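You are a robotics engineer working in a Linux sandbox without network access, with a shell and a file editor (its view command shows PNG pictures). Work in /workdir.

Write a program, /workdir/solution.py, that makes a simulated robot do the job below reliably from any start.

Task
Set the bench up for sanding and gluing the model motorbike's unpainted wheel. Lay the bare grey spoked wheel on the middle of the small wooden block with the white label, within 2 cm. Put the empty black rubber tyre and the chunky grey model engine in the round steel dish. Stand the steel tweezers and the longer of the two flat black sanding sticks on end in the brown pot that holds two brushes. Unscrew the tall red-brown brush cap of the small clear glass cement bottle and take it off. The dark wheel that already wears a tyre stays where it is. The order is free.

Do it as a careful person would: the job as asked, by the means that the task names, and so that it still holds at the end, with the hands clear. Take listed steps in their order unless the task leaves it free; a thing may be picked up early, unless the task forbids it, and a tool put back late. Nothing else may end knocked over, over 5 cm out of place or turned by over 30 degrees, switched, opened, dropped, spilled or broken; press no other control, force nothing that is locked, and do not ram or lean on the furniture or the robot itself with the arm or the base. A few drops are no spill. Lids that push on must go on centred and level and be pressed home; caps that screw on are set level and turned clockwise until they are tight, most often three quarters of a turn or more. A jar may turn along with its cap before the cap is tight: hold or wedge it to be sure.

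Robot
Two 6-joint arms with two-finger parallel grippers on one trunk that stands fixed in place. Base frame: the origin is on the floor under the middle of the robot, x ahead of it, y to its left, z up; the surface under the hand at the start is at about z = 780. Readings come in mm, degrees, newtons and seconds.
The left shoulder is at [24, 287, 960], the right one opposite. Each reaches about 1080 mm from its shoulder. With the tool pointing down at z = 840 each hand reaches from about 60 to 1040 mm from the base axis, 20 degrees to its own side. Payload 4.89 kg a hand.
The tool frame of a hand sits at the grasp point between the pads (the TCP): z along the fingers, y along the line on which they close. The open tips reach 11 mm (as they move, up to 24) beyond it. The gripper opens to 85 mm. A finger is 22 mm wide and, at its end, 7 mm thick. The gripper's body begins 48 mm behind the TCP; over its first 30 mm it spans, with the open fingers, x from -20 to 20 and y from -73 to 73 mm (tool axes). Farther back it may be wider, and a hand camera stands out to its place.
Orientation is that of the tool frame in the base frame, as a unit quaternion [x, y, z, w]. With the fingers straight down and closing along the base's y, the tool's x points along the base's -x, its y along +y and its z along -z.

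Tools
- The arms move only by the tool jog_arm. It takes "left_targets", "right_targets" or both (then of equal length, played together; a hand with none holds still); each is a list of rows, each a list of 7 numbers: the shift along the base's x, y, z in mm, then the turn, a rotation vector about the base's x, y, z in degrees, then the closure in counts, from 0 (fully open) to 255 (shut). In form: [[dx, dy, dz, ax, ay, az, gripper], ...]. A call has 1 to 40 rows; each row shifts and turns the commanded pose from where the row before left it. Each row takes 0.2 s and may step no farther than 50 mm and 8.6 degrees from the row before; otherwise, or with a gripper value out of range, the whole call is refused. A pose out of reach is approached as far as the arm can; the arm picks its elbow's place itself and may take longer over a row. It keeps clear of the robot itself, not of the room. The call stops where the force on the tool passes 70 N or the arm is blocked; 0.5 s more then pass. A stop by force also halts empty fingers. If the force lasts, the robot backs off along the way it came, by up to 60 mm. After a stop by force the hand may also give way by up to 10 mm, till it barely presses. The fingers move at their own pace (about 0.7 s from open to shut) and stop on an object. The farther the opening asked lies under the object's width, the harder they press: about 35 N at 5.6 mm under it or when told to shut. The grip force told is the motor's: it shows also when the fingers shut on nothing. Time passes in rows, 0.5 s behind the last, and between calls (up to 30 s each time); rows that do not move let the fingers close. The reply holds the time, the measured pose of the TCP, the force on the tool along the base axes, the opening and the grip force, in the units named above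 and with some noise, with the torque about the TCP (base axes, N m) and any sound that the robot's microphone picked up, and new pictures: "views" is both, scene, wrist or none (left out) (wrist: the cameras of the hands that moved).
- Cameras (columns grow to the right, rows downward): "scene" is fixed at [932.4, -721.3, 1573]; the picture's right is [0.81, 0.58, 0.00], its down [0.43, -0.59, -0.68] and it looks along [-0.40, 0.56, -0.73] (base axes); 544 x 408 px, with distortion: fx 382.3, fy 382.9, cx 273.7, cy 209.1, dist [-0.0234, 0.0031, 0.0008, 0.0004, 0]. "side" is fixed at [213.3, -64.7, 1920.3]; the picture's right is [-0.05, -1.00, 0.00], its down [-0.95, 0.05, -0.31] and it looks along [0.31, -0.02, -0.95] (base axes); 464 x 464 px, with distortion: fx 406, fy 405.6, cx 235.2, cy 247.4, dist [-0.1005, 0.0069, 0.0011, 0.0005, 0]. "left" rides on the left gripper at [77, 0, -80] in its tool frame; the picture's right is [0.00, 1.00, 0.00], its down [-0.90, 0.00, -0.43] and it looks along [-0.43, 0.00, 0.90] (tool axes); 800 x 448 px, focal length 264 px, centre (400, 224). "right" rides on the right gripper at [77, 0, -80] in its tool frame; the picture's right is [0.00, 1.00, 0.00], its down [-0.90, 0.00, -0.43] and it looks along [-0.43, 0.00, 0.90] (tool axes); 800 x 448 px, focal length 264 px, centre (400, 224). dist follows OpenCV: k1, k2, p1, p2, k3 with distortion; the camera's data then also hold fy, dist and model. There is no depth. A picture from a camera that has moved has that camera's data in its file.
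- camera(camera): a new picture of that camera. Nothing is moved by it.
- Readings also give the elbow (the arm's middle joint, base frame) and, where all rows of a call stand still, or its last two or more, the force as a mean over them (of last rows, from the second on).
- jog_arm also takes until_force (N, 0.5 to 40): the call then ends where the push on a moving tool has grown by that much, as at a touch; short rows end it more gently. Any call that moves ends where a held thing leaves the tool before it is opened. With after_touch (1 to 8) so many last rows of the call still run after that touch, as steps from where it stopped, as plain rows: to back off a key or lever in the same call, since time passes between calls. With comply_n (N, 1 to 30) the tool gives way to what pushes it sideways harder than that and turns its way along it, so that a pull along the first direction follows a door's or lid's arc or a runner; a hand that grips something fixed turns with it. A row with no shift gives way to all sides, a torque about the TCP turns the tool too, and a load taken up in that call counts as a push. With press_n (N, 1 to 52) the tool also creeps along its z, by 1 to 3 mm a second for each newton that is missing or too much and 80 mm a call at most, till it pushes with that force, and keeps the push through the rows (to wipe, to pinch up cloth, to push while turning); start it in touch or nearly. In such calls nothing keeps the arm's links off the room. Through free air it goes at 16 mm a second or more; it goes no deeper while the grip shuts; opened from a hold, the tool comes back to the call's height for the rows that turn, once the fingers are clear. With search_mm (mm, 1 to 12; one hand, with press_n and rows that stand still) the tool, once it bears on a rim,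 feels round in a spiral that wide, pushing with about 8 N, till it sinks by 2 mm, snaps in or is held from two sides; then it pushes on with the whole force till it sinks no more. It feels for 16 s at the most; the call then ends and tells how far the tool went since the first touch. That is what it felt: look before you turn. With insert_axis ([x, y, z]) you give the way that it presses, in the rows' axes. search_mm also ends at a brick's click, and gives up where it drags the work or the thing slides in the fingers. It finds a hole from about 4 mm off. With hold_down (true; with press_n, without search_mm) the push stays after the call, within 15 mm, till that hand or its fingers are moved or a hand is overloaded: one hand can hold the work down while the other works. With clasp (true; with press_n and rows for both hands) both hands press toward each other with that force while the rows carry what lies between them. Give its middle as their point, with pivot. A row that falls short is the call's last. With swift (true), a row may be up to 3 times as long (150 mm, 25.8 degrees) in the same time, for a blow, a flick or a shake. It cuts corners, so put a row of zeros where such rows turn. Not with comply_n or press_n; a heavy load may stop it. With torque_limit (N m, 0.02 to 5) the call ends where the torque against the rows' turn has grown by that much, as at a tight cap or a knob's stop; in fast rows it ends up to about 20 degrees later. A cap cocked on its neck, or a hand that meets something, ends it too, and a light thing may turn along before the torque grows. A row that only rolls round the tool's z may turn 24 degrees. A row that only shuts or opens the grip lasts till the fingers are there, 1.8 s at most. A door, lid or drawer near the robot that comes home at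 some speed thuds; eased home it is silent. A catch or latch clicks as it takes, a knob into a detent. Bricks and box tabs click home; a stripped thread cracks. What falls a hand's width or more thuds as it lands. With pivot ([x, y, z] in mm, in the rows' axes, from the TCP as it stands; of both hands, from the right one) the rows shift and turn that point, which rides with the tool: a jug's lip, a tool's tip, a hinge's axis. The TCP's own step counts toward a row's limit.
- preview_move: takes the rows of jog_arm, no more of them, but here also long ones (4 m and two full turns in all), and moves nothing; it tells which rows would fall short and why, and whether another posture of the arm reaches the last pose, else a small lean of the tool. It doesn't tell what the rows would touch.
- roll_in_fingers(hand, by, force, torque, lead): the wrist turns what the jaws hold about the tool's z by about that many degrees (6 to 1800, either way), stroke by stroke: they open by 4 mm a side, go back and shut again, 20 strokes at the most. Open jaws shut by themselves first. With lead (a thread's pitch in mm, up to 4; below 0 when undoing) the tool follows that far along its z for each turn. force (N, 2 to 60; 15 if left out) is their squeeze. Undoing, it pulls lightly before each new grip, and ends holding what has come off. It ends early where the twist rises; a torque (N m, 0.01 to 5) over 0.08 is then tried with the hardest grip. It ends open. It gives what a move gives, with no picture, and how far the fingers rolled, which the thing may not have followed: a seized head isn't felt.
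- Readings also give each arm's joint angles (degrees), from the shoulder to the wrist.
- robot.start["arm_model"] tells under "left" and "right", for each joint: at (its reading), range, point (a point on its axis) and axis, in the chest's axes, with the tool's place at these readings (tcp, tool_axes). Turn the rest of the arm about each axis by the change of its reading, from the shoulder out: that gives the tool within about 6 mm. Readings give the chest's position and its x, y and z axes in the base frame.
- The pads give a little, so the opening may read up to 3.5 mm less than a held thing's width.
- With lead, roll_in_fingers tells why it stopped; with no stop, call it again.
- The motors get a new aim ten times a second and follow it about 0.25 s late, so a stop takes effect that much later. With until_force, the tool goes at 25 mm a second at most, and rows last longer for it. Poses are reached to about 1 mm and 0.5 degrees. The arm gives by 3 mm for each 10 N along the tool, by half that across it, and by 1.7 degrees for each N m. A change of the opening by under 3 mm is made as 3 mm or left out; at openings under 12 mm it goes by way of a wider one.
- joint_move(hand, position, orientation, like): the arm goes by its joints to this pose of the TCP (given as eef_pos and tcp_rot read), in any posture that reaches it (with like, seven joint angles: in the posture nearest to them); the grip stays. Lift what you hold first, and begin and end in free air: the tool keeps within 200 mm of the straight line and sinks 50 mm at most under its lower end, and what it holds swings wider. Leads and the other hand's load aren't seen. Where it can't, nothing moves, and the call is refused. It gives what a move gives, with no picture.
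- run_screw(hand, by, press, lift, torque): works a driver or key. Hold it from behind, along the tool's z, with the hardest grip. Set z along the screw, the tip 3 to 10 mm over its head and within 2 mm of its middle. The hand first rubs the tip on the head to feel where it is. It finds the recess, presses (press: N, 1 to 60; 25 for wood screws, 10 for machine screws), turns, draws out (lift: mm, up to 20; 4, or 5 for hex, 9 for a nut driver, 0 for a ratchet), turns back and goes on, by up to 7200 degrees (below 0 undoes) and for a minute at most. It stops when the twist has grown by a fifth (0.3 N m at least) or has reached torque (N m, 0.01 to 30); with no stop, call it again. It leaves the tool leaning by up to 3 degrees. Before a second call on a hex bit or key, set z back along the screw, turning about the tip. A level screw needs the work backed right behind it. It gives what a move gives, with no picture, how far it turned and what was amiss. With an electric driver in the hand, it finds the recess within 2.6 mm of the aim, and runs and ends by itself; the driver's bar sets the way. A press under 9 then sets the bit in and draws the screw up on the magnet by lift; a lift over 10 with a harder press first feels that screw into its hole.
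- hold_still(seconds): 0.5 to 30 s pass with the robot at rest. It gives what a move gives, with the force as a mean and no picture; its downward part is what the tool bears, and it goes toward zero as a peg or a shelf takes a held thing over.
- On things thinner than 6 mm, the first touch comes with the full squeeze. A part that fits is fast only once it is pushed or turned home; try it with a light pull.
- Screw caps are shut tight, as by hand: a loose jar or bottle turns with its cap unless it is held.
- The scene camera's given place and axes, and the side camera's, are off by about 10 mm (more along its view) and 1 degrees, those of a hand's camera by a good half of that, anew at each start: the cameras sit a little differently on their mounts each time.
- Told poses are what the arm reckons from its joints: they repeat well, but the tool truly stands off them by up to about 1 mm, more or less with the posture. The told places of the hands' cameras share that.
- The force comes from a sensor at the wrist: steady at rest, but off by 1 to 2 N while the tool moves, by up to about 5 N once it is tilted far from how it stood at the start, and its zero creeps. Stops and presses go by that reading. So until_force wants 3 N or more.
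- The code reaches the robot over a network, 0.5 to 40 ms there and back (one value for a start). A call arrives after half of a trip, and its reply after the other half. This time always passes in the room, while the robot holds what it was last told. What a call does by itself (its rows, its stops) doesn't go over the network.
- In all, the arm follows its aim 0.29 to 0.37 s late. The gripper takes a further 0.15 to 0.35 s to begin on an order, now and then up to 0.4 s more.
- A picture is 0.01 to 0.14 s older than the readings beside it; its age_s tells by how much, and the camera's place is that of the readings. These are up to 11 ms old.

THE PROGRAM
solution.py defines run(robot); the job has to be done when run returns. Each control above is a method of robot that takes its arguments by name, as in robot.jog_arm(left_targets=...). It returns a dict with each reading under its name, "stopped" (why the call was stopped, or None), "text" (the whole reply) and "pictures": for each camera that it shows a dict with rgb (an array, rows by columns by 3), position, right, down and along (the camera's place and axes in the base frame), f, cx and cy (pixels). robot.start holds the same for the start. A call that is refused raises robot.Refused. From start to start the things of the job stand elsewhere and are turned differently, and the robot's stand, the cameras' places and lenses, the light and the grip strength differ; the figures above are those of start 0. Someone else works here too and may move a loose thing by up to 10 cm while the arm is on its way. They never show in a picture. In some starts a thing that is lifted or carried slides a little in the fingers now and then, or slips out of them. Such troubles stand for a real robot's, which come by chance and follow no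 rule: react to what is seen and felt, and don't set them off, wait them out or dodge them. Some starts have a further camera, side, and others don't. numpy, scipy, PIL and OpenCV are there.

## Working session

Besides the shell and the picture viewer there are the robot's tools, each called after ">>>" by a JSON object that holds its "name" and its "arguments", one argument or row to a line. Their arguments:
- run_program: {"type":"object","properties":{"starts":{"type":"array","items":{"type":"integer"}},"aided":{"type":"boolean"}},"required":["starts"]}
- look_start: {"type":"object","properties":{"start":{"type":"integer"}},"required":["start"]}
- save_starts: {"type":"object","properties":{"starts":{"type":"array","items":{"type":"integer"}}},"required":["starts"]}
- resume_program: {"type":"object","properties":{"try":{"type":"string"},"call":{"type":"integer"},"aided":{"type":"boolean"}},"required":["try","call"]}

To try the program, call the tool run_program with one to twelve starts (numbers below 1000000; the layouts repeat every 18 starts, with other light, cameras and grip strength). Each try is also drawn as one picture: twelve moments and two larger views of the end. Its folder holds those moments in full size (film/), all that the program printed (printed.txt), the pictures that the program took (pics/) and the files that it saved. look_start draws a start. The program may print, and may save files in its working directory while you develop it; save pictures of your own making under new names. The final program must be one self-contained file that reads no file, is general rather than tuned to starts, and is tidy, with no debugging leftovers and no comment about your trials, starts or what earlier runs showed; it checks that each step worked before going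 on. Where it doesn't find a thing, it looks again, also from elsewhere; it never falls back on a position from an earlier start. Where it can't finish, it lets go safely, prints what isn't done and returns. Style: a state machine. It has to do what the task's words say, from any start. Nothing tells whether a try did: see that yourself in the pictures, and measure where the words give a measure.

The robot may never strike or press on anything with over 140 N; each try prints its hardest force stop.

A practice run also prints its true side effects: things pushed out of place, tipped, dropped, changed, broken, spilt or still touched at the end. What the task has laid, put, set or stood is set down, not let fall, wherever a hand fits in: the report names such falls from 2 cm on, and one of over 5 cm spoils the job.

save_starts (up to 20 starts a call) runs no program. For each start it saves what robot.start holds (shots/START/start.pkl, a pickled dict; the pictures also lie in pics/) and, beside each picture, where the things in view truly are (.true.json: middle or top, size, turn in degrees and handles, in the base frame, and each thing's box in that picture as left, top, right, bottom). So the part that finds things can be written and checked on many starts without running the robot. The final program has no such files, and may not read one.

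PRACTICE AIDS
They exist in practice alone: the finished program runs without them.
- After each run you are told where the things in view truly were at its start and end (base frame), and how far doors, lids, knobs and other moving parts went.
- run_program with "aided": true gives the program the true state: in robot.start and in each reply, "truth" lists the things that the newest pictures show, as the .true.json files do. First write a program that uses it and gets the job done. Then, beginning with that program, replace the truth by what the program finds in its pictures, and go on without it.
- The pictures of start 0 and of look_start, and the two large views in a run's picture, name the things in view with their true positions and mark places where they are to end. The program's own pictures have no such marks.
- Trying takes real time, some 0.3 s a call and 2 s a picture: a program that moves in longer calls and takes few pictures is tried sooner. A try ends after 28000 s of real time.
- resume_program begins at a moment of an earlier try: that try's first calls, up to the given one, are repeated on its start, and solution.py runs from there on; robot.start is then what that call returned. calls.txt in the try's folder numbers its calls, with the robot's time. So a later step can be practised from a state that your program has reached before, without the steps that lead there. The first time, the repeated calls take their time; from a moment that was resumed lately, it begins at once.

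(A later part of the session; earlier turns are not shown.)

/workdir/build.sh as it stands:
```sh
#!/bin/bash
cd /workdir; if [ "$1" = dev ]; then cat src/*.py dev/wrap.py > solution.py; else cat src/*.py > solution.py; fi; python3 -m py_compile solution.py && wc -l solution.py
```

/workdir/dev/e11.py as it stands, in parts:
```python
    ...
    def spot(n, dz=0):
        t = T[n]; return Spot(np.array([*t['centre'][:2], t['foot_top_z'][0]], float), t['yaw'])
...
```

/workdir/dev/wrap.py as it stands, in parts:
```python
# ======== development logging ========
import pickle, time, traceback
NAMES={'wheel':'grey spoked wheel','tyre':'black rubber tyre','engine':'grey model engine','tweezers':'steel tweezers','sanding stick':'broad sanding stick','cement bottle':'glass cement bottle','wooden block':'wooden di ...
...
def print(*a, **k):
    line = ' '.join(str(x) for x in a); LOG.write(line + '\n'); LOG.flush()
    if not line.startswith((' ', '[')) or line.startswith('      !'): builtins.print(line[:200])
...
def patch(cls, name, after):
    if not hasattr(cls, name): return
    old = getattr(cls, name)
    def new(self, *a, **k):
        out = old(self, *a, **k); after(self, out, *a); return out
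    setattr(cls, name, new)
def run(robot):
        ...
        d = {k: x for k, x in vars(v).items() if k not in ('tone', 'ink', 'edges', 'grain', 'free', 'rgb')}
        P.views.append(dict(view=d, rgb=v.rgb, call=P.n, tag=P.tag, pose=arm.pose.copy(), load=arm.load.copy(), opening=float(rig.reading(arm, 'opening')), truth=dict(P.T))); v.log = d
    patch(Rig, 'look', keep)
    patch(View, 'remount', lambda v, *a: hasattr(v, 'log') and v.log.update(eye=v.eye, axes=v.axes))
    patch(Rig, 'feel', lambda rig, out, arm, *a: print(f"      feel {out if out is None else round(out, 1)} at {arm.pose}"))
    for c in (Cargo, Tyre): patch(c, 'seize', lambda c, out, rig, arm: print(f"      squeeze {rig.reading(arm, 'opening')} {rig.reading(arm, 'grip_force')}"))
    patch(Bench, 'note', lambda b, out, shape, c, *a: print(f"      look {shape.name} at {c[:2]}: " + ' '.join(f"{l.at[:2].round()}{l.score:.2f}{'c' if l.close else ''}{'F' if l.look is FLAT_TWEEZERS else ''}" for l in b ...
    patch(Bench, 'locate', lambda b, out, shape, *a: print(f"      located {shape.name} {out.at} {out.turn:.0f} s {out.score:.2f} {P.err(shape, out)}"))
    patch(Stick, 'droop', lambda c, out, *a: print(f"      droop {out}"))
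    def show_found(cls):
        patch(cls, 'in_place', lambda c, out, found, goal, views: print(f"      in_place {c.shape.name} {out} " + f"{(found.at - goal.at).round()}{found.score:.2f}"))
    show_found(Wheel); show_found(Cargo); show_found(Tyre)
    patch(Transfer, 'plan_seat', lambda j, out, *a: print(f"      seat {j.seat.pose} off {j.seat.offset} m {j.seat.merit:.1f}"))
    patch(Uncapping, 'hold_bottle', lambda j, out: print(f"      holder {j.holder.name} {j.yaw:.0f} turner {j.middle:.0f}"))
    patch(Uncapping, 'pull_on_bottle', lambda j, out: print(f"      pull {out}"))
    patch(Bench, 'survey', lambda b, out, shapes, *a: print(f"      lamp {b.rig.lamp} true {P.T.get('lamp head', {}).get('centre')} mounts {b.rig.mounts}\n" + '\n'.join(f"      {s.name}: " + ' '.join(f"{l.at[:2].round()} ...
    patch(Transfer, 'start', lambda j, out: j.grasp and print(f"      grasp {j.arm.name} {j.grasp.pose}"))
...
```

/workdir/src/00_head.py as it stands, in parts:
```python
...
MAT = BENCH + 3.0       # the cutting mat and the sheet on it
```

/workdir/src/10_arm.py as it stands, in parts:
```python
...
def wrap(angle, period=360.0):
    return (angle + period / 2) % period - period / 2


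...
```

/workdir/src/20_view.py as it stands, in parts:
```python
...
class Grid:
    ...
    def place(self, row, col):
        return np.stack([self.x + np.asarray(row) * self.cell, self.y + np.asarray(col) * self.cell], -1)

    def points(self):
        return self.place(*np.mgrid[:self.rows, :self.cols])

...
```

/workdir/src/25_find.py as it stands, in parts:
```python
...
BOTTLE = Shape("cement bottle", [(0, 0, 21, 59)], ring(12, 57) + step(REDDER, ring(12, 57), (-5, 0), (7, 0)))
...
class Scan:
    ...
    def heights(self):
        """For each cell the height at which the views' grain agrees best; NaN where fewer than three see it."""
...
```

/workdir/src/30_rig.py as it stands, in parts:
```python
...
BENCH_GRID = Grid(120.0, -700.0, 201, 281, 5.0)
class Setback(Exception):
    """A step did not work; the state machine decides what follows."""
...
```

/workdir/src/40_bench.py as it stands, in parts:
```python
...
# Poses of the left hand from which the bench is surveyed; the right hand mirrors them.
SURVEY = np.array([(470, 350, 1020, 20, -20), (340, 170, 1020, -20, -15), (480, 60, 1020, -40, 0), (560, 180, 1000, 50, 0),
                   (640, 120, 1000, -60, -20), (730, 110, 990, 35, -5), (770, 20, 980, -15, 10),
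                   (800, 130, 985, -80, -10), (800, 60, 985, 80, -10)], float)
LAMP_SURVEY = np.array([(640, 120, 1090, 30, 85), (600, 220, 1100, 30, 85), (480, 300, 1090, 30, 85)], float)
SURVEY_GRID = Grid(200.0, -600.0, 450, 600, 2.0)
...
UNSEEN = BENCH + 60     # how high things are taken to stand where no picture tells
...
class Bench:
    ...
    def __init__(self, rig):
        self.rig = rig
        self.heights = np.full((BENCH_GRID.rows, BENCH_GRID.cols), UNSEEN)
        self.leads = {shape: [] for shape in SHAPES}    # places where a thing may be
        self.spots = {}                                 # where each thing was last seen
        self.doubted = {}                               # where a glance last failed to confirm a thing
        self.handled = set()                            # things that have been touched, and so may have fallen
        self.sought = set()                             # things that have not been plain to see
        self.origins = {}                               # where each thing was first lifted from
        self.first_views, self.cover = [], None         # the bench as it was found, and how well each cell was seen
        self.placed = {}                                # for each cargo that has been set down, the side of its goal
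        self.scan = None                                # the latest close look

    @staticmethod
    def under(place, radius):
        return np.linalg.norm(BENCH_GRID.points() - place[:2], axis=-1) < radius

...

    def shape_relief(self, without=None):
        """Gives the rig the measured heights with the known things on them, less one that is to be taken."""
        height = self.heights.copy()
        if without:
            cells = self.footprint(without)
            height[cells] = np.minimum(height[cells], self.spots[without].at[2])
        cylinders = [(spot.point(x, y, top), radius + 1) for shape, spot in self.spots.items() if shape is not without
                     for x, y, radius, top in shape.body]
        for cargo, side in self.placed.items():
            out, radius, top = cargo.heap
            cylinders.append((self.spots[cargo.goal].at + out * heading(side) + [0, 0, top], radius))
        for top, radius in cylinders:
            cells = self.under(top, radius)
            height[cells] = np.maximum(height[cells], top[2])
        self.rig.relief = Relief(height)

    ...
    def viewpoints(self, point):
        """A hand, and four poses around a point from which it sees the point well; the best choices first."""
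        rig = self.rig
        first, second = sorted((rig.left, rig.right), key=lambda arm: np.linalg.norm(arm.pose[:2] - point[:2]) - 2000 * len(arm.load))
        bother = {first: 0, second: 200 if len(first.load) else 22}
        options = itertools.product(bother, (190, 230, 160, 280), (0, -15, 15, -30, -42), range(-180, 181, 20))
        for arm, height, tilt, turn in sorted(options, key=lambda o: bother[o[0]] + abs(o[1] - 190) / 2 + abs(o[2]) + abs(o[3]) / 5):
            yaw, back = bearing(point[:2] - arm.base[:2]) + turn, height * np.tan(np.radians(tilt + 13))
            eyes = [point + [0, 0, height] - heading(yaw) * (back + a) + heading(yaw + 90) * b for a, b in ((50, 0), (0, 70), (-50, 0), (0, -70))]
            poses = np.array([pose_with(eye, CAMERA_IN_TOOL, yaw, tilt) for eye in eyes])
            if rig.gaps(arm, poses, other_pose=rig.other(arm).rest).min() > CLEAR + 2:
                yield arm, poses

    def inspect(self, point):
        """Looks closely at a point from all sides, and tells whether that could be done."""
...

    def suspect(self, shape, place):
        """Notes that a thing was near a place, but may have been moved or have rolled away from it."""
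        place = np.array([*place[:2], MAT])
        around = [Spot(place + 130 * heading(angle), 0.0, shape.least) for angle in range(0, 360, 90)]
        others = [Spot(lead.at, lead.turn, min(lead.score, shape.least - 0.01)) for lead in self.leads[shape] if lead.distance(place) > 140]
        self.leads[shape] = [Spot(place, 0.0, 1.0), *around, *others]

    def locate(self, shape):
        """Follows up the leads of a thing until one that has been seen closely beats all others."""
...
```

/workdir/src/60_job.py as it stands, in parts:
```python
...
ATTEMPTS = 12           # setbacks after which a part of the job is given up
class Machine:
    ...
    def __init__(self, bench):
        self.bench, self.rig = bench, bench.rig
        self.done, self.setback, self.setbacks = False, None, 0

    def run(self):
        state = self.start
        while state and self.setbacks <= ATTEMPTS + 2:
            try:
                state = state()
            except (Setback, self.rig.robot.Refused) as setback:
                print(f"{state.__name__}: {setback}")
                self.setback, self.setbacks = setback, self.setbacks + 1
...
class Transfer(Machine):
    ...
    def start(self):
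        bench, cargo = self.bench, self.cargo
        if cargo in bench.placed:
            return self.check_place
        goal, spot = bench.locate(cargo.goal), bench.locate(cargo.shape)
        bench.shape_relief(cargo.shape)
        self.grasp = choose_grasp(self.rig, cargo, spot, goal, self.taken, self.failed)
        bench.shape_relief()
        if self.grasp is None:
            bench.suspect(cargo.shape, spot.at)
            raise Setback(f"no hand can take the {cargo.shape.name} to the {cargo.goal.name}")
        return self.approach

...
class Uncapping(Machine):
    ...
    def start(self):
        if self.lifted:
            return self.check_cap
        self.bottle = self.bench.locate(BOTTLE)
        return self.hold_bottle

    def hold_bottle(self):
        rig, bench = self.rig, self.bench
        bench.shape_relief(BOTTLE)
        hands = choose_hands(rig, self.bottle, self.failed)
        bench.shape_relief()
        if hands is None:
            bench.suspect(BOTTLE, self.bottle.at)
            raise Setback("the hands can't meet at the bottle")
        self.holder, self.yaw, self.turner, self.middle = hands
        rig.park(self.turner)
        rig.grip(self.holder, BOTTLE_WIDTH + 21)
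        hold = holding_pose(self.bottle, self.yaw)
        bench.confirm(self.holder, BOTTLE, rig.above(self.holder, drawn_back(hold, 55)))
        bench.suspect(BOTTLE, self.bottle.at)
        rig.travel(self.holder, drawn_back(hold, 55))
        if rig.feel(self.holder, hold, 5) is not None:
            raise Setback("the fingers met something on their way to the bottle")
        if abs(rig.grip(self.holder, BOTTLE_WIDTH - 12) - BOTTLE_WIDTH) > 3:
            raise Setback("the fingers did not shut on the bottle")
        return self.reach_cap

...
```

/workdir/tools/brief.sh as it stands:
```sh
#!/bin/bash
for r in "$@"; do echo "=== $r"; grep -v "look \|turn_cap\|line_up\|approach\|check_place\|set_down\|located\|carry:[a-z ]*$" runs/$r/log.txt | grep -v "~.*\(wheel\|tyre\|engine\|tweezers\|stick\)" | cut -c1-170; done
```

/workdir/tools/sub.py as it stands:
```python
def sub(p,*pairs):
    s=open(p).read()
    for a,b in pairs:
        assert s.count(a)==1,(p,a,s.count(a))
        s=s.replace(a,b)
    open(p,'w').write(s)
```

View /workdir/view/a.png

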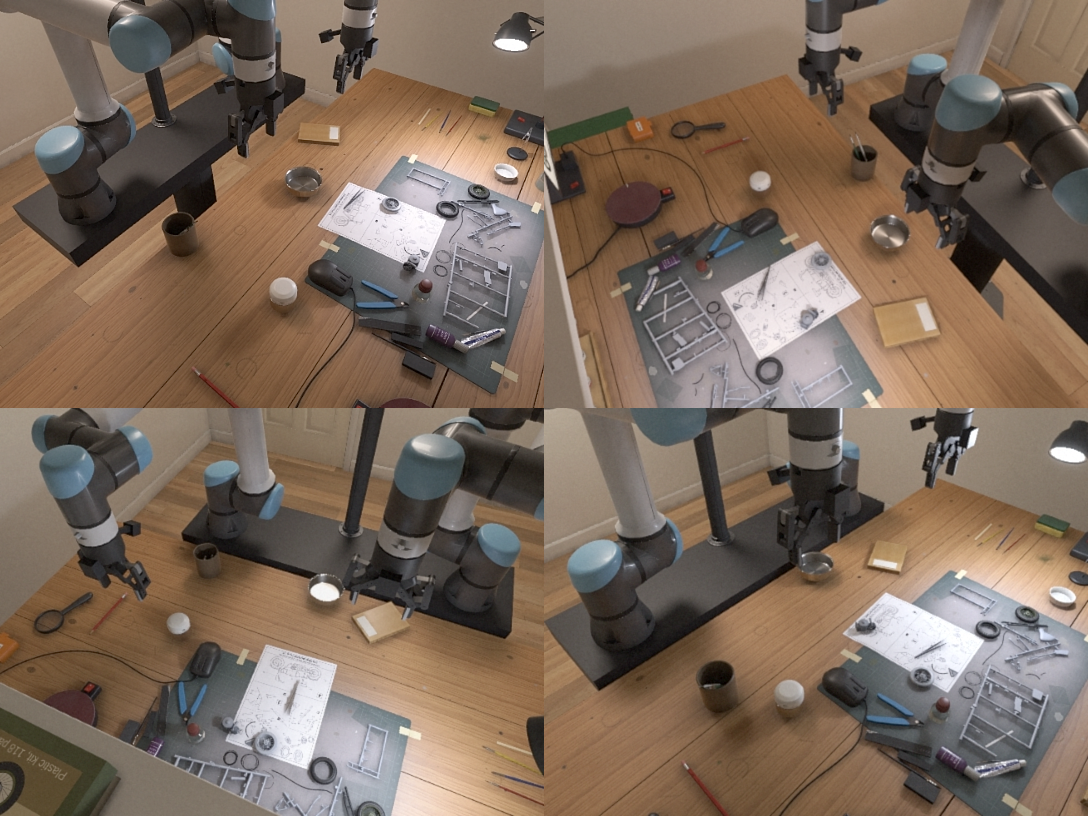

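```bash
cd /workdir && python3 - <<'EOF'
import sys; sys.path.insert(0,'tools')
from sub import sub
sub('src/40_bench.py',
("""SURVEY = np.array([(470, 350, 1020, 20, -20), (340, 170, 1020, -20, -15), (480, 60, 1020, -40, 0), (560, 180, 1000, 50, 0),
                   (640, 120, 1000, -60, -20), (730, 110, 990, 35, -5), (770, 20, 980, -15, 10),
                   (800, 130, 985, -80, -10), (800, 60, 985, 80, -10)], float)
""","""SURVEY = np.array([(470, 350, 1020, 20, -20), (340, 170, 1020, -20, -15), (480, 60, 1020, -40, 0), (540, 280, 1020, -90, -25),
                   (640, 220, 1020, -90, -25), (740, 210, 1010, -115, -25), (800, 130, 985, -80, -10), (640, 120, 1000, -60, -20),
                   (770, 20, 980, -15, 10), (730, 110, 990, 35, -5), (800, 60, 985, 80, -10), (560, 180, 1000, 50, 0)], float)
"""),
("""        self.scan = None                                # the latest close look
""","""        self.scan = None                                # the latest close look
        self.twist = 0.0                                # the turn of the hand that close looks prefer
"""),
('''    def shape_relief(self, without=None):
        """Gives the rig the measured heights with the known things on them, less one that is to be taken."""
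        height = self.heights.copy()
''','''    def shape_relief(self, without=None, leeway=0.0):
        """Gives the rig the measured heights, less some leeway, with the known things on them, less one that is to be taken."""
        height = np.maximum(self.heights - leeway, np.minimum(self.heights, MAT))
'''),
("""abs(o[2]) + abs(o[3]) / 5):""","""abs(o[2]) + abs(o[3] - self.twist) / 5):"""),
('''    def suspect(self, shape, place):
''','''    def explore(self, place):
        """Looks closely at the ground around a place, wherever no picture has told its height yet."""
        wanted = self.under(place, 150)
        for _ in range(3):
            wanted &= self.heights == UNSEEN
            if wanted.sum() < 40:
                return
            urgency = ndimage.gaussian_filter(wanted / (1 + np.linalg.norm(BENCH_GRID.points() - place[:2], axis=-1)), 4)
            point = np.r_[BENCH_GRID.place(*np.unravel_index(np.argmax(urgency), urgency.shape)), MAT]
            wanted &= ~self.under(point, 50)
            self.inspect(point)

    def suspect(self, shape, place):
'''))
sub('src/60_job.py',
("""        self.done, self.setback, self.setbacks = False, None, 0

    def run(self):
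        state = self.start
        while state and self.setbacks <= ATTEMPTS + 2:
            try:
""","""        self.done, self.setback, self.setbacks = False, None, 0
        self.leeway = 0.0       # how much lower than measured the clutter is taken to be, once it has left no way in

    def run(self):
        state = self.start
        while state and self.setbacks <= ATTEMPTS + 2:
            self.bench.twist = wrap(50.0 * self.setbacks, 220)
            try:
"""),
("""        bench.shape_relief(cargo.shape)
        self.grasp = choose_grasp""","""        bench.explore(spot.at)
        bench.shape_relief(cargo.shape, self.leeway)
        self.grasp = choose_grasp"""),
("""            bench.suspect(cargo.shape, spot.at)
            raise Setback(f"no hand""","""            bench.suspect(cargo.shape, spot.at)
            self.leeway += 4
            raise Setback(f"no hand"""),
("""        self.bottle = self.bench.locate(BOTTLE)
""","""        self.bottle = self.bench.locate(BOTTLE)
        self.bench.explore(self.bottle.at)
"""),
("""        bench.shape_relief(BOTTLE)
""","""        bench.shape_relief(BOTTLE, self.leeway)
"""),
("""            bench.suspect(BOTTLE, self.bottle.at)
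            raise Setback("the hands can't""","""            bench.suspect(BOTTLE, self.bottle.at)
            self.leeway += 4
            raise Setback("the hands can't"""))
sub('dev/wrap.py',("""    patch(Stick, 'droop',""","""    patch(Bench, 'inspect', lambda b, out, p, *a: sys._getframe(2).f_code.co_name == 'explore' and print(f"      explore {p} {out}"))
    patch(Stick, 'droop',"""),("import pickle, time, traceback","import pickle, sys, time, traceback"))
EOF
./build.sh dev; cat dev/t_plan2.py; python3 -c "
print([(50*k+110)%220-110 for k in range(14)])"
```

```text
2004 solution.py
import sys,os; os.environ['OMP_NUM_THREADS']=os.environ['OPENBLAS_NUM_THREADS']='1'; sys.path.insert(0,'tools')
from data import *
import multiprocessing as mp
class Fake:
    def __init__(s,k): s.start=start(k)
jit=float(sys.argv[2])
def route(rig,arm,goal):
    r=next(rig.routes(arm,arm.pose,goal),None)
    if r is None: raise Setback(f'noroute {arm.name} {arm.pose.round()} {np.round(goal)}')
    arm.pose=np.array(goal,float); return r
def one(k):
    rng=np.random.default_rng(int(sys.argv[1])*100+k)
    T=truth(k); 
    if 'dish' in T: T['steel parts dish']=dict(centre=T['dish']['top'],yaw=0)
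    rig=Rig(Fake(k)); B=Bench(rig); B.heights[:]=MAT; rig.left.pose=rig.left.rest; rig.right.pose=rig.right.rest
    bot=np.array(T['glass cement bottle']['centre'][:2]); rig.lamp=np.array([*(bot+[-89,601]),1168])
    for xy,r,z in ((bot+[-254,-197],35,830),(bot+[-199,-81],45,820)): B.heights[np.linalg.norm(BENCH_GRID.points()-xy,axis=-1)<r]=z
    for sh in SHAPES:
        if NAMES[sh.name] not in T: print('missing',k,sh.name); continue
        c,yaw=true_at(T,sh); B.spots[sh]=Spot(np.array([*c,780 if sh in (BLOCK,DISH,POT) else 783.])+jit*heading(rng.uniform(0,360)),yaw+(rng.uniform(-180,180) if jit else 0))
    out=[]; t0=time.time(); B.shape_relief()
    def look(sh):
        v=next(B.viewpoints(B.spots[sh].point(0,0,sh.height*.8)),None)
        if v is None: raise Setback('noview '+sh.name)
        route(rig,rig.other(v[0]),rig.other(v[0]).rest)
        for p in v[1]: route(rig,v[0],p)
    for c in (Wheel(),Engine(),Tyre(),Tweezers(),Stick()):
        try:
            look(c.goal); look(c.shape)
            taken=[s for o,s in B.placed.items() if o.goal is c.goal]
            B.shape_relief(c.shape); g=choose_grasp(rig,c,B.spots[c.shape],B.spots[c.goal],taken,[])
            if g is None: raise Setback('nograsp')
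            gp=rig.gaps(g.arm,g.pose,c.gape,rig.other(g.arm).rest)[:,0]; B.shape_relief()
            route(rig,rig.other(g.arm),rig.other(g.arm).rest); g.arm.opening=c.gape; route(rig,g.arm,rig.above(g.arm,g.pose,20))
            B.remove(c.shape); g.arm.load=c.balls(g); g.arm.opening=c.width
            s=choose_seat(rig,c,g,B.spots[c.goal],taken)
            if s is None: raise Setback('noseat')
            sp=rig.gaps(g.arm,s.pose)[:,0]
            g.arm.pose=raised(g.pose,15); r=route(rig,g.arm,rig.above(g.arm,s.pose,20)); g.arm.pose=drawn_back(s.pose,45); g.arm.load=NO_LOAD
            crowd=c.goal is POT and any(abs(wrap(bearing(s.offset)-t))<60 for t in taken)
            B.placed[c]=bearing(s.offset); B.shape_relief(); look(c.goal)
            out.append(f"{g.arm.name[0]} t{g.pose[4]:.0f} {min(gp[0],sp[0]):.0f}/{min(gp[1],sp[1]):.0f}{'D' if len(r)>3 else ''}{' CROWD' if crowd else ''}"+(f" o{np.linalg.norm(s.offset[:2]):.0f}" if c.goal is POT else ''))
        except (Setback,KeyError) as e: out.append('FAIL '+str(e)[:90]); rig.left.load=rig.right.load=NO_LOAD; rig.left.pose=rig.left.rest; rig.right.pose=rig.right.rest
    try:
        look(BOTTLE)
        B.shape_relief(BOTTLE); hs=choose_hands(rig,B.spots[BOTTLE],[]); B.shape_relief()
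        if hs is None: raise Setback(f'nohands {B.spots[BOTTLE].at.round()}')
        h,y,t,mid=hs; route(rig,t,t.rest); h.opening=62; route(rig,h,drawn_back(holding_pose(B.spots[BOTTLE],y),55))
        h.pose=holding_pose(B.spots[BOTTLE],y); h.opening=41; t.opening=41; tg=rig.gaps(t,[turning_pose(B.spots[BOTTLE],mid+d) for d in (-30,0,30)])[0].min()
        out.append(f"hold {h.name[0]} {y:.0f}/{mid:.0f} {tg:.0f} {rig.gaps(h,h.pose,41,t.rest)[0,0]:.0f}"); route(rig,t,rig.above(t,turning_pose(B.spots[BOTTLE],mid-30),45))
        t.pose=turning_pose(B.spots[BOTTLE],mid+30,55); h.pose=drawn_back(h.pose,55); route(rig,h,h.rest)
        p=choose_cap_rest(rig,t,B.spots[BOTTLE],[]); r=route(rig,t,raised(p,18)); out.append(f"{(p[:2]-B.spots[BOTTLE].at[:2]).round()}{'D' if len(r)>3 else ''}"); look(BOTTLE)
    except Setback as e: out.append('FAIL '+str(e)[:90])
    return f"{k} {' | '.join(out)} {time.time()-t0:.0f}s"
with mp.Pool(2) as p:
    for line in p.imap(one,range(18)): print(line,flush=True)
[0, 50, 100, -70, -20, 30, 80, -90, -40, 10, 60, -110, -60, -10]
```

```bash
cd /workdir && nproc && (timeout 550 python3 dev/t_plan2.py 1 0 > /tmp/plan0.txt 2>&1; cat /tmp/plan0.txt | cut -c1-230)
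```

```text
2
0 l t0 22/32 | r t0 20/11 | l t0 34/2 | l t-30 39/30 o22 | r t-30 21/0 o22 | hold l 110/60 -3 17 | [-93. -22.] 18s
1 l t0 23/32 | l t0 28/11 | l t0 27/2 | l t-30 26/30 o22 | r t-30 19/2 o22 | hold r -60/-60 1 28 | [-43.  75.] 16s
2 l t0 31/32 | r t0 22/11 | l t0 17/2 | l t-20 16/11 o22 | l t-30 18/30 o22 | hold l 110/70 -3 23 | [-85.  -5.] 16s
3 l t0 30/22 | l t0 48/11 | l t0 47/2 | r t-20 12/22 o22 | r t-30 21/1 o22 | hold r -70/-70 1 23 | [-53.  65.]D 16s
4 l t0 5/32 | l t0 35/11 | l t0 35/2 | l t-30 31/17 o22 | l t-30 30/12 o22 | hold r -70/-70 1 19 | [-63.  45.] 17s
5 l t0 28/32 | r t0 48/11 | l t0 37/2 | l t-30 16/30 o22 | l t-40 16/6D o22 | hold r -70/-70 1 21 | [-68.  57.] 17s
6 l t0 23/32 | l t0 47/11 | l t0 48/2 | r t-30 21/30 o22 | r t-30 20/30 o22 | hold r -70/-70 1 23 | [-53.  65.]D 17s
7 l t0 13/32 | l t0 21/11 | l t0 33/2 | r t-30 17/30 o22 | r t-40 6/3 o22 | hold r -60/-60 1 28 | [-43.  75.] 18s
8 l t0 49/32 | r t0 40/11 | l t0 27/2 | l t-30 21/2 o22 | r t-40 5/27 o22 | hold l 115/65 -3 7 | [-93. -12.] 11s
9 l t0 20/32 | l t0 34/11 | l t0 34/2 | l t-30 23/1 o22 | l t-30 24/12 o22 | hold r -70/-70 1 19 | [-63.  45.] 15s
10 r t0 18/32 | l t0 50/11 | l t0 50/2 | l t-30 17/30 o22 | r t-30 21/3 o22 | hold r -70/-70 1 23 | [-53.  65.]D 15s
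11 l t0 15/32 | r t0 32/11 | l t0 23/2 | l t-30 28/2 o22 | l t-30 12/20D o22 | hold r -60/-60 1 26 | [-33.  85.] 17s
12 l t0 19/32 | l t0 31/11 | l t0 32/2 | l t-30 22/30 o22 | l t-40 19/6 o22 | hold r -110/-70 -3 22 | [-75.  21.]D 18s
13 l t0 39/32 | l t0 34/11 | l t0 33/2 | r t-30 24/30 o22 | l t-40 18/8 o22 | hold r -105/-55 -3 21 | [-44.  89.]D 19s
14 l t0 11/32 | r t0 30/11 | l t0 50/2 | l t-40 23/27 o22 | r t-30 17/12 o22 | hold r -60/-60 1 26 | [-33.  85.] 17s
15 l t0 11/32 | r t0 50/11 | l t0 44/2 | l t-30 13/30 o22 | r t-30 13/3 o22 | hold l 100/80 -3 21 | [-65.  85.] 17s
16 l t0 16/28 | l t0 26/11 | l t0 27/2 | l t-30 8/3 o22 | l t-30 24/30 o22 | hold r -60/-60 1 24 | [-33.  85.] 15s
17 l t0 21/32 | r t0 25/11 | l t0 39/2 | l t-30 20/30 o22 | r t-30 21/2 o22 | hold l 100/80 -3 23 | [-65.  85.] 17s
```

>>> {"name": "run_program", "arguments": {
  "starts": [151,152,136]
}}

```text
start 151: the program ran to its end; ended at 767 s after 508 calls; force stops 0; side effects: none; picture: runs/033_start151/film.png
truly, at the start (base frame, mm): grey spoked wheel middle [730.0, 26.0, 791.0], turned -75.0 degrees; wooden display base middle [269.0, 194.0, 789.0], turned 46.0 degrees; black rubber tyre middle [737.0, 172.0, 790.0]; dish top [230.0, 8.0, 794.0], turned 90.0 degrees; grey model engine middle [722.0, -71.0, 796.0], turned -89.0 degrees; steel tweezers middle [592.0, 45.0, 788.0], turned 3.0 degrees; brush pot middle [274.0, -380.0, 822.0], turned 43.0 degrees; broad sanding stick middle [752.0, -250.0, 785.0], turned -154.0 degrees; glass cement bottle middle [779.0, -138.0, 806.0], turned -94.0 degrees; timer dial middle [525.0, -335.0, 828.0], turned to 0.0 degrees (shut 0.0, open 355.0); right mouse button middle [606.0, -235.0, 810.0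], turned to -0.0 degrees (shut 0.0, open 2.0); kitchen timer middle [525.0, -335.0, 797.0], turned -90.0 degrees; left mouse button middle [603.0, -200.0, 810.0], turned to -0.0 degrees (shut 0.0, open 2.0); scroll wheel middle [612.0, -217.0, 802.0], turned to 0.0 degrees (shut 0.0, open 360.0); black computer mouse middle [580.0, -219.0, 801.0], turned -87.0 degrees; nipper handle middle [709.0, -219.0, 787.0], turned to -0.0 degrees (shut 0.0, open 18.0)
truly, at the end (base frame, mm): grey spoked wheel middle [271.0, 194.0, 803.0], turned -85.0 degrees; wooden display base middle [269.0, 194.0, 789.0], turned 46.0 degrees; black rubber tyre middle [240.0, 13.0, 814.0]; dish top [230.0, 8.0, 794.0], turned 90.0 degrees; grey model engine middle [214.0, 3.0, 807.0], turned -66.0 degrees; steel tweezers middle [257.0, -386.0, 831.0], turned 98.0 degrees; brush pot middle [274.0, -381.0, 822.0], turned 44.0 degrees; broad sanding stick middle [290.0, -397.0, 849.0], turned -56.0 degrees; glass cement bottle middle [778.0, -138.0, 806.0], turned -94.0 degrees; pencil middle [550.0, -575.0, 784.0], turned -2.0 degrees; tweezer leg middle [264.0, -390.0, 837.0], turned to -0.0 degrees (shut 0.0, open 6.0); white paint brush middle [286.0, -371.0, 846.0], turned 142.0 degrees; green paint brush middle [283.0, -367.0, 846.0], turned 142.0 degrees; magnifying glass middle [600.0, -700.0, 789.0], turned -20.0 degrees; lamp head middle [690.0, 468.0, 1173.0], turned to 0.0 degrees (shut -25.0, open 45.0)
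truly, parts that move: timer dial turns from 0 (shut) to 355 (open) degrees: 0 at the start, 0 to 0 on the way, 0 at the end; right mouse button turns from 0 (shut) to 2 (open) degrees: -0 at the start, -0 to -0 on the way, -0 at the end; left mouse button turns from 0 (shut) to 2 (open) degrees: -0 at the start, -0 to -0 on the way, -0 at the end; scroll wheel turns from 0 (shut) to 360 (open) degrees: 0 at the start, 0 to 0 on the way, 0 at the end; nipper handle turns from 0 (shut) to 18 (open) degrees: -0 at the start, -0 to -0 on the way, -0 at the end; tweezer leg turns from 0 (shut) to 6 (open) degrees: -0 at the start, -0 to 2 on the way, -0 at the end; lamp head turns from -25 (shut) to 45 (open) degrees: 0 at the start, 0 to 0 on the way, 0 at the end; turntable switch turns from 0 (shut) to 24 (open) degrees: -0 at the start, -0 to -0 on the way, -0 at the end
set_down: the right hand was stopped: the arm fell short
set_down: the right hand was stopped: the arm fell short
set_down: the right hand was stopped: the arm fell short
      ! call 450: stopped in row 7 (left hand): the held thing left the tool; the commanded pose is now the measured one
      ! call 450: ['heard: thud']
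lay_cap: the left hand was stopped: stopped in row 7 (left hand): the held thing left the tool; the commanded pose is now the measured one
The job is done.
end calls 508 t 767 real 1515 rss 673

start 152: the program ran to its end; ended at 1294 s after 826 calls; force stops 0; side effects: none; picture: runs/033_start152/film.png
truly, at the start (base frame, mm): grey spoked wheel middle [640.0, -73.0, 788.0], turned -142.0 degrees; wooden display base middle [546.0, 179.0, 789.0], turned -107.0 degrees; black rubber tyre middle [887.0, 122.0, 790.0]; dish top [439.0, -46.0, 794.0], turned 69.0 degrees; grey model engine middle [750.0, 54.0, 796.0], turned 33.0 degrees; steel tweezers middle [797.0, -86.0, 788.0], turned 50.0 degrees; brush pot middle [362.0, -297.0, 822.0], turned -83.0 degrees; broad sanding stick middle [902.0, -300.0, 785.0], turned -154.0 degrees; glass cement bottle middle [929.0, -188.0, 806.0], turned -94.0 degrees; timer dial middle [675.0, -385.0, 828.0], turned to 0.0 degrees (shut 0.0, open 355.0); kitchen timer middle [675.0, -385.0, 797.0], turned -90.0 degrees; right mouse button middle [756.0, -285.0, 810.0], turned to -0.0 degrees (shut 0.0, open 2.0); black computer mouse middle [730.0, -269.0, 801.0], turned -87.0 degrees; left mouse button middle [753.0, -251.0, 810.0], turned to -0.0 degrees (shut 0.0, open 2.0); scroll wheel middle [762.0, -268.0, 802.0], turned to 0.0 degrees (shut 0.0, open 360.0); green paint brush middle [375.0, -312.0, 848.0], turned 8.0 degrees
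truly, at the end (base frame, mm): grey spoked wheel middle [546.0, 178.0, 803.0], turned -126.0 degrees; wooden display base middle [546.0, 179.0, 789.0], turned -107.0 degrees; black rubber tyre middle [434.0, -39.0, 813.0]; dish top [439.0, -46.0, 794.0], turned 69.0 degrees; grey model engine middle [446.0, -65.0, 807.0], turned 31.0 degrees; steel tweezers middle [334.0, -303.0, 840.0], turned 40.0 degrees; brush pot middle [362.0, -297.0, 822.0], turned -83.0 degrees; broad sanding stick middle [391.0, -292.0, 855.0], turned 19.0 degrees; glass cement bottle middle [928.0, -189.0, 806.0], turned -94.0 degrees; tweezer leg middle [336.0, -309.0, 848.0], turned to -0.0 degrees (shut 0.0, open 6.0); white paint brush middle [354.0, -315.0, 848.0], turned 7.0 degrees; green paint brush middle [374.0, -312.0, 848.0], turned 8.0 degrees
truly, parts that move: timer dial turns from 0 (shut) to 355 (open) degrees: 0 at the start, 0 to 0 on the way, 0 at the end; right mouse button turns from 0 (shut) to 2 (open) degrees: -0 at the start, -0 to -0 on the way, -0 at the end; left mouse button turns from 0 (shut) to 2 (open) degrees: -0 at the start, -0 to -0 on the way, -0 at the end; scroll wheel turns from 0 (shut) to 360 (open) degrees: 0 at the start, 0 to 0 on the way, 0 at the end; lamp head turns from -25 (shut) to 45 (open) degrees: 0 at the start, 0 to 0 on the way, 0 at the end; tweezer leg turns from 0 (shut) to 6 (open) degrees: -0 at the start, -0 to 0.4 on the way, -0 at the end; turntable switch turns from 0 (shut) to 24 (open) degrees: -0 at the start, -0 to -0 on the way, -0 at the end; nipper handle turns from 0 (shut) to 18 (open) degrees: -0 at the start, -0 to -0 on the way, -0 at the end
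set_down: the wheel has left the fingers
new: a finger came down on something beside the tweezers
new: a finger came down on something beside the tweezers
approach: the tweezers is no longer where it was
The job is done.
end calls 826 t 1294 real 2385 rss 900

start 136: the program ran to its end; ended at 773 s after 499 calls; force stops 0; side effects: none; picture: runs/033_start136/film.png
truly, at the start (base frame, mm): grey spoked wheel middle [780.0, 25.0, 791.0], turned -75.0 degrees; wooden display base middle [335.0, 227.0, 789.0], turned 6.0 degrees; black rubber tyre middle [787.0, 172.0, 790.0]; dish top [358.0, -102.0, 794.0], turned -83.0 degrees; grey model engine middle [608.0, -47.0, 796.0], turned -94.0 degrees; steel tweezers middle [556.0, -60.0, 785.0], turned 112.0 degrees; brush pot middle [433.0, -264.0, 822.0], turned 167.0 degrees; broad sanding stick middle [802.0, -250.0, 785.0], turned -154.0 degrees; glass cement bottle middle [829.0, -138.0, 806.0], turned -94.0 degrees; white paint brush middle [419.0, -250.0, 848.0], turned -103.0 degrees; green paint brush middle [414.0, -271.0, 848.0], turned -103.0 degrees; timer dial middle [575.0, -335.0, 828.0], turned to 0.0 degrees (shut 0.0, open 355.0); kitchen timer middle [575.0, -335.0, 797.0], turned -90.0 degrees; right mouse button middle [656.0, -235.0, 810.0], turned to -0.0 degrees (shut 0.0, open 2.0); black computer mouse middle [630.0, -219.0, 801.0], turned -87.0 degrees; left mouse button middle [653.0, -200.0, 810.0], turned to -0.0 degrees (shut 0.0, open 2.0)
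truly, at the end (base frame, mm): grey spoked wheel middle [336.0, 226.0, 803.0], turned -60.0 degrees; wooden display base middle [335.0, 227.0, 789.0], turned 6.0 degrees; black rubber tyre middle [366.0, -97.0, 814.0]; dish top [357.0, -103.0, 794.0], turned -84.0 degrees; grey model engine middle [339.0, -108.0, 807.0], turned -68.0 degrees; steel tweezers middle [435.0, -235.0, 840.0], turned -110.0 degrees; brush pot middle [433.0, -264.0, 822.0], turned 167.0 degrees; broad sanding stick middle [424.0, -293.0, 855.0], turned -109.0 degrees; glass cement bottle middle [827.0, -139.0, 806.0], turned -93.0 degrees; wooden stirrer middle [557.0, 605.0, 781.0], turned -88.0 degrees; yellow paint brush middle [592.0, 590.0, 782.0], turned -96.0 degrees; pencil middle [600.0, -575.0, 784.0], turned -2.0 degrees; magnifying glass middle [650.0, -700.0, 789.0], turned -20.0 degrees
truly, parts that move: timer dial turns from 0 (shut) to 355 (open) degrees: 0 at the start, 0 to 0 on the way, 0 at the end; right mouse button turns from 0 (shut) to 2 (open) degrees: -0 at the start, -0 to -0 on the way, -0 at the end; left mouse button turns from 0 (shut) to 2 (open) degrees: -0 at the start, -0 to -0 on the way, -0 at the end; tweezer leg turns from 0 (shut) to 6 (open) degrees: -0 at the start, -0 to -0 on the way, -0 at the end; lamp head turns from -25 (shut) to 45 (open) degrees: 0 at the start, 0 to 0 on the way, 0 at the end; nipper handle turns from 0 (shut) to 18 (open) degrees: -0 at the start, -0 to -0 on the way, -0 at the end; scroll wheel turns from 0 (shut) to 360 (open) degrees: 0 at the start, 0 to 0 on the way, 0 at the end; turntable plate turns from 0 (shut) to 360 (open) degrees: 0 at the start, 0 to 0 on the way, 0 at the end
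The job is done.
end calls 499 t 773 real 1518 rss 665
```

```bash
cd /workdir; tools/brief.sh 033_start151 | sed -n '1,14p;/start:tweezers/,$p' | cut -c1-150; grep -B2 -A3 "out of reach\|short" runs/033_start151/replies.txt | grep -i "short\|reach" | grep -v "every row" | cut -c1-250 | head
```

```text
=== 033_start151
[0 t0 r0] survey:
      lamp [ 685.   468.3 1167.3] true None mounts {'left': array([-0.1,  0.5, -0.1,  0.9, -7.4,  1.2]), 'right': array([ 0.1,  0.8, -0.1,  1.8, -3.9,
      wheel: [729.  28.]0.58 [790. -39.]0.27 [782.   7.]0.27 [788. 301.]0.26 [612. 266.]0.24 [915.   8.]0.23 [829. 194.]0.19 [925. -56.]0.19 
      tyre: [736. 172.]0.83 [790. 294.]0.49 [833. 418.]0.23 [822. 426.]0.23 [675. 261.]0.22 [ 553. -220.]0.22 [910.  -5.]0.22 [ 849. -211.]0.21 
      engine: [723. -77.]0.55 [ 852. -206.]0.42 [ 783. -450.]0.41 [1096.  -62.]0.24 [736. 167.]0.23 [904.  56.]0.22 [781. 299.]0.22 [1053. -213.]0.20 
      tweezers: [592.  42.]0.72 [ 989. -359.]0.53 [ 890. -316.]0.45 [ 679. -378.]0.45 [316. 228.]0.43 [320. 146.]0.41 [794. 257.]0.40 [ 672. -261.]0.3
      sanding stick: [ 751. -248.]0.46 [ 752. -267.]0.27 [795. 250.]0.27 [542. 269.]0.27 [966. -14.]0.26 [577.  38.]0.24 [647. 326.]0.22 [899. -94.]0.
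      cement bottle: [ 778. -136.]0.56 [1080.    1.]0.30 [ 770. -431.]0.27 [1062.  266.]0.18 [1058.  212.]0.18 [ 827. -212.]0.16 [528. 548.]0.16 [1081
      wooden block: [269. 195.]0.76 [342. 124.]0.29 [868.  10.]0.26 [ 836. -342.]0.22 [856. -12.]0.21 [833.  95.]0.20 [857. -43.]0.20 [ 864. -154.]0.1
      steel dish: [230.   8.]0.66 [ 908. -314.]0.17 [1060. -240.]0.15 [818. 381.]0.13 [818. 381.]0.13 [ 924. -313.]0.13 [762. 273.]0.12 [807. 381.]0.1
      brush pot: [ 272. -380.]0.47 [764. 520.]0.18 [1065.  265.]0.16 [ 204. -468.]0.15 [242.  52.]0.14 [204. 470.]0.13 [240. -38.]0.13 [1067.  219.]0.
[85 t100 r278] start:wheel
      grasp left [730.6  25.6 806.1 -30.    0. ]
[244 t325 r680] start:tweezers
      grasp right [545.6  41.  809.4 183.  -40. ]
[276 t376 r750] take:tweezers
      feel 11.9 at [545.7  41.7 809.6 182.9 -40. ]
      squeeze 3.5 42.9
      seat [ 251.  -332.2  885.1  -74.6   53.8] off [-14.3  16.8   9. ] m 0.1
      feel 11.9 at [ 253.4 -332.4  887.8  -74.3   53.9]
      in_place tweezers True [-105.  161.   10.]0.31
[301 t416 r840] start:sanding stick
      grasp right [ 702.  -272.7  808.6 -154.1  -40. ]
[319 t448 r884] take:sanding stick
      feel 11.3 at [ 700.  -273.5  808.  -154.3  -40.2]
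      squeeze 21.4 19.7
      seat [ 285.3 -384.7  912.5  -62.8   43.4] off [ 16.1 -14.9   9. ] m -1.3
      droop 0.0
[337 t476 r932] recover:sanding stick
      seat [ 282.4 -382.   912.5  -62.8   43.4] off [ 13.2 -12.2   9. ] m -6.2
      droop 0.5
[350 t491 r966] recover:sanding stick
      seat [ 279.1 -389.9  912.5  -62.8   43.4] off [ 10.  -20.1   9. ] m -8.7
      droop 1.0
[363 t505 r995] recover:sanding stick
      seat [ 306.5 -426.   907.6  117.2   55.4] off [ 16.1 -14.9   9. ] m -10.0
      droop 0.0
      feel 14.4 at [ 306.1 -426.1  913.   117.3   55.6]
      in_place sanding stick True [-82. -50.  -1.]0.20
[390 t541 r1073] start:cap
[402 t563 r1106] hold_bottle:cap
      feel None at [ 784.3 -148.4  806.8  -65.   -60. ]
      holder right -65 turner -65
[410 t580 r1127] reach_cap:cap
      feel None at [ 779.7 -125.1  849.8  -95.    35. ]
[440 t649 r1313] lift_cap:cap
      pull 3.6
      pull 3.6
      feel None at [ 769.4 -129.9  904.3  -35.    35. ]
[444 t656 r1333] release_bottle:cap
[448 t665 r1349] lay_cap:cap
      ! call 450: stopped in row 7 (left hand): the held thing left the tool; the commanded pose is now the measured one
      ! call 450: ['heard: thud']
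lay_cap: the left hand was stopped: stopped in row 7 (left hand): the held thing left the tool; the commanded pose is now the measured one
[450 t670 r1359] recover:cap
[452 t672 r1362] start:cap
[452 t672 r1362] check_cap:cap
[466 t686 r1387] review:
      in_place wheel True [ 2. -0. 16.]0.77
      in_place engine True [14.  5. -3.]0.34
      in_place tyre True [ 8.  9. 18.]0.27
      in_place tweezers True [-105.  163.   11.]0.34
      in_place sanding stick True [-82. -54.  -2.]0.20
[506 t749 r1500] finish:
The job is done.
end calls 508 t 767 real 1515 rss 673
right hand out of reach, approached as far as the arm can: row 21 (row 21: the arm would meet the robot's body; short by 4.0 mm and 0.0 degrees)
right hand out of reach, approached as far as the arm can: row 21 (row 21: the arm would meet the robot's body; short by 4.0 mm and 0.0 degrees)
right hand out of reach, approached as far as the arm can: row 18 (row 18: the arm would meet the robot's body; short by 3.0 mm and 0.0 degrees)
```

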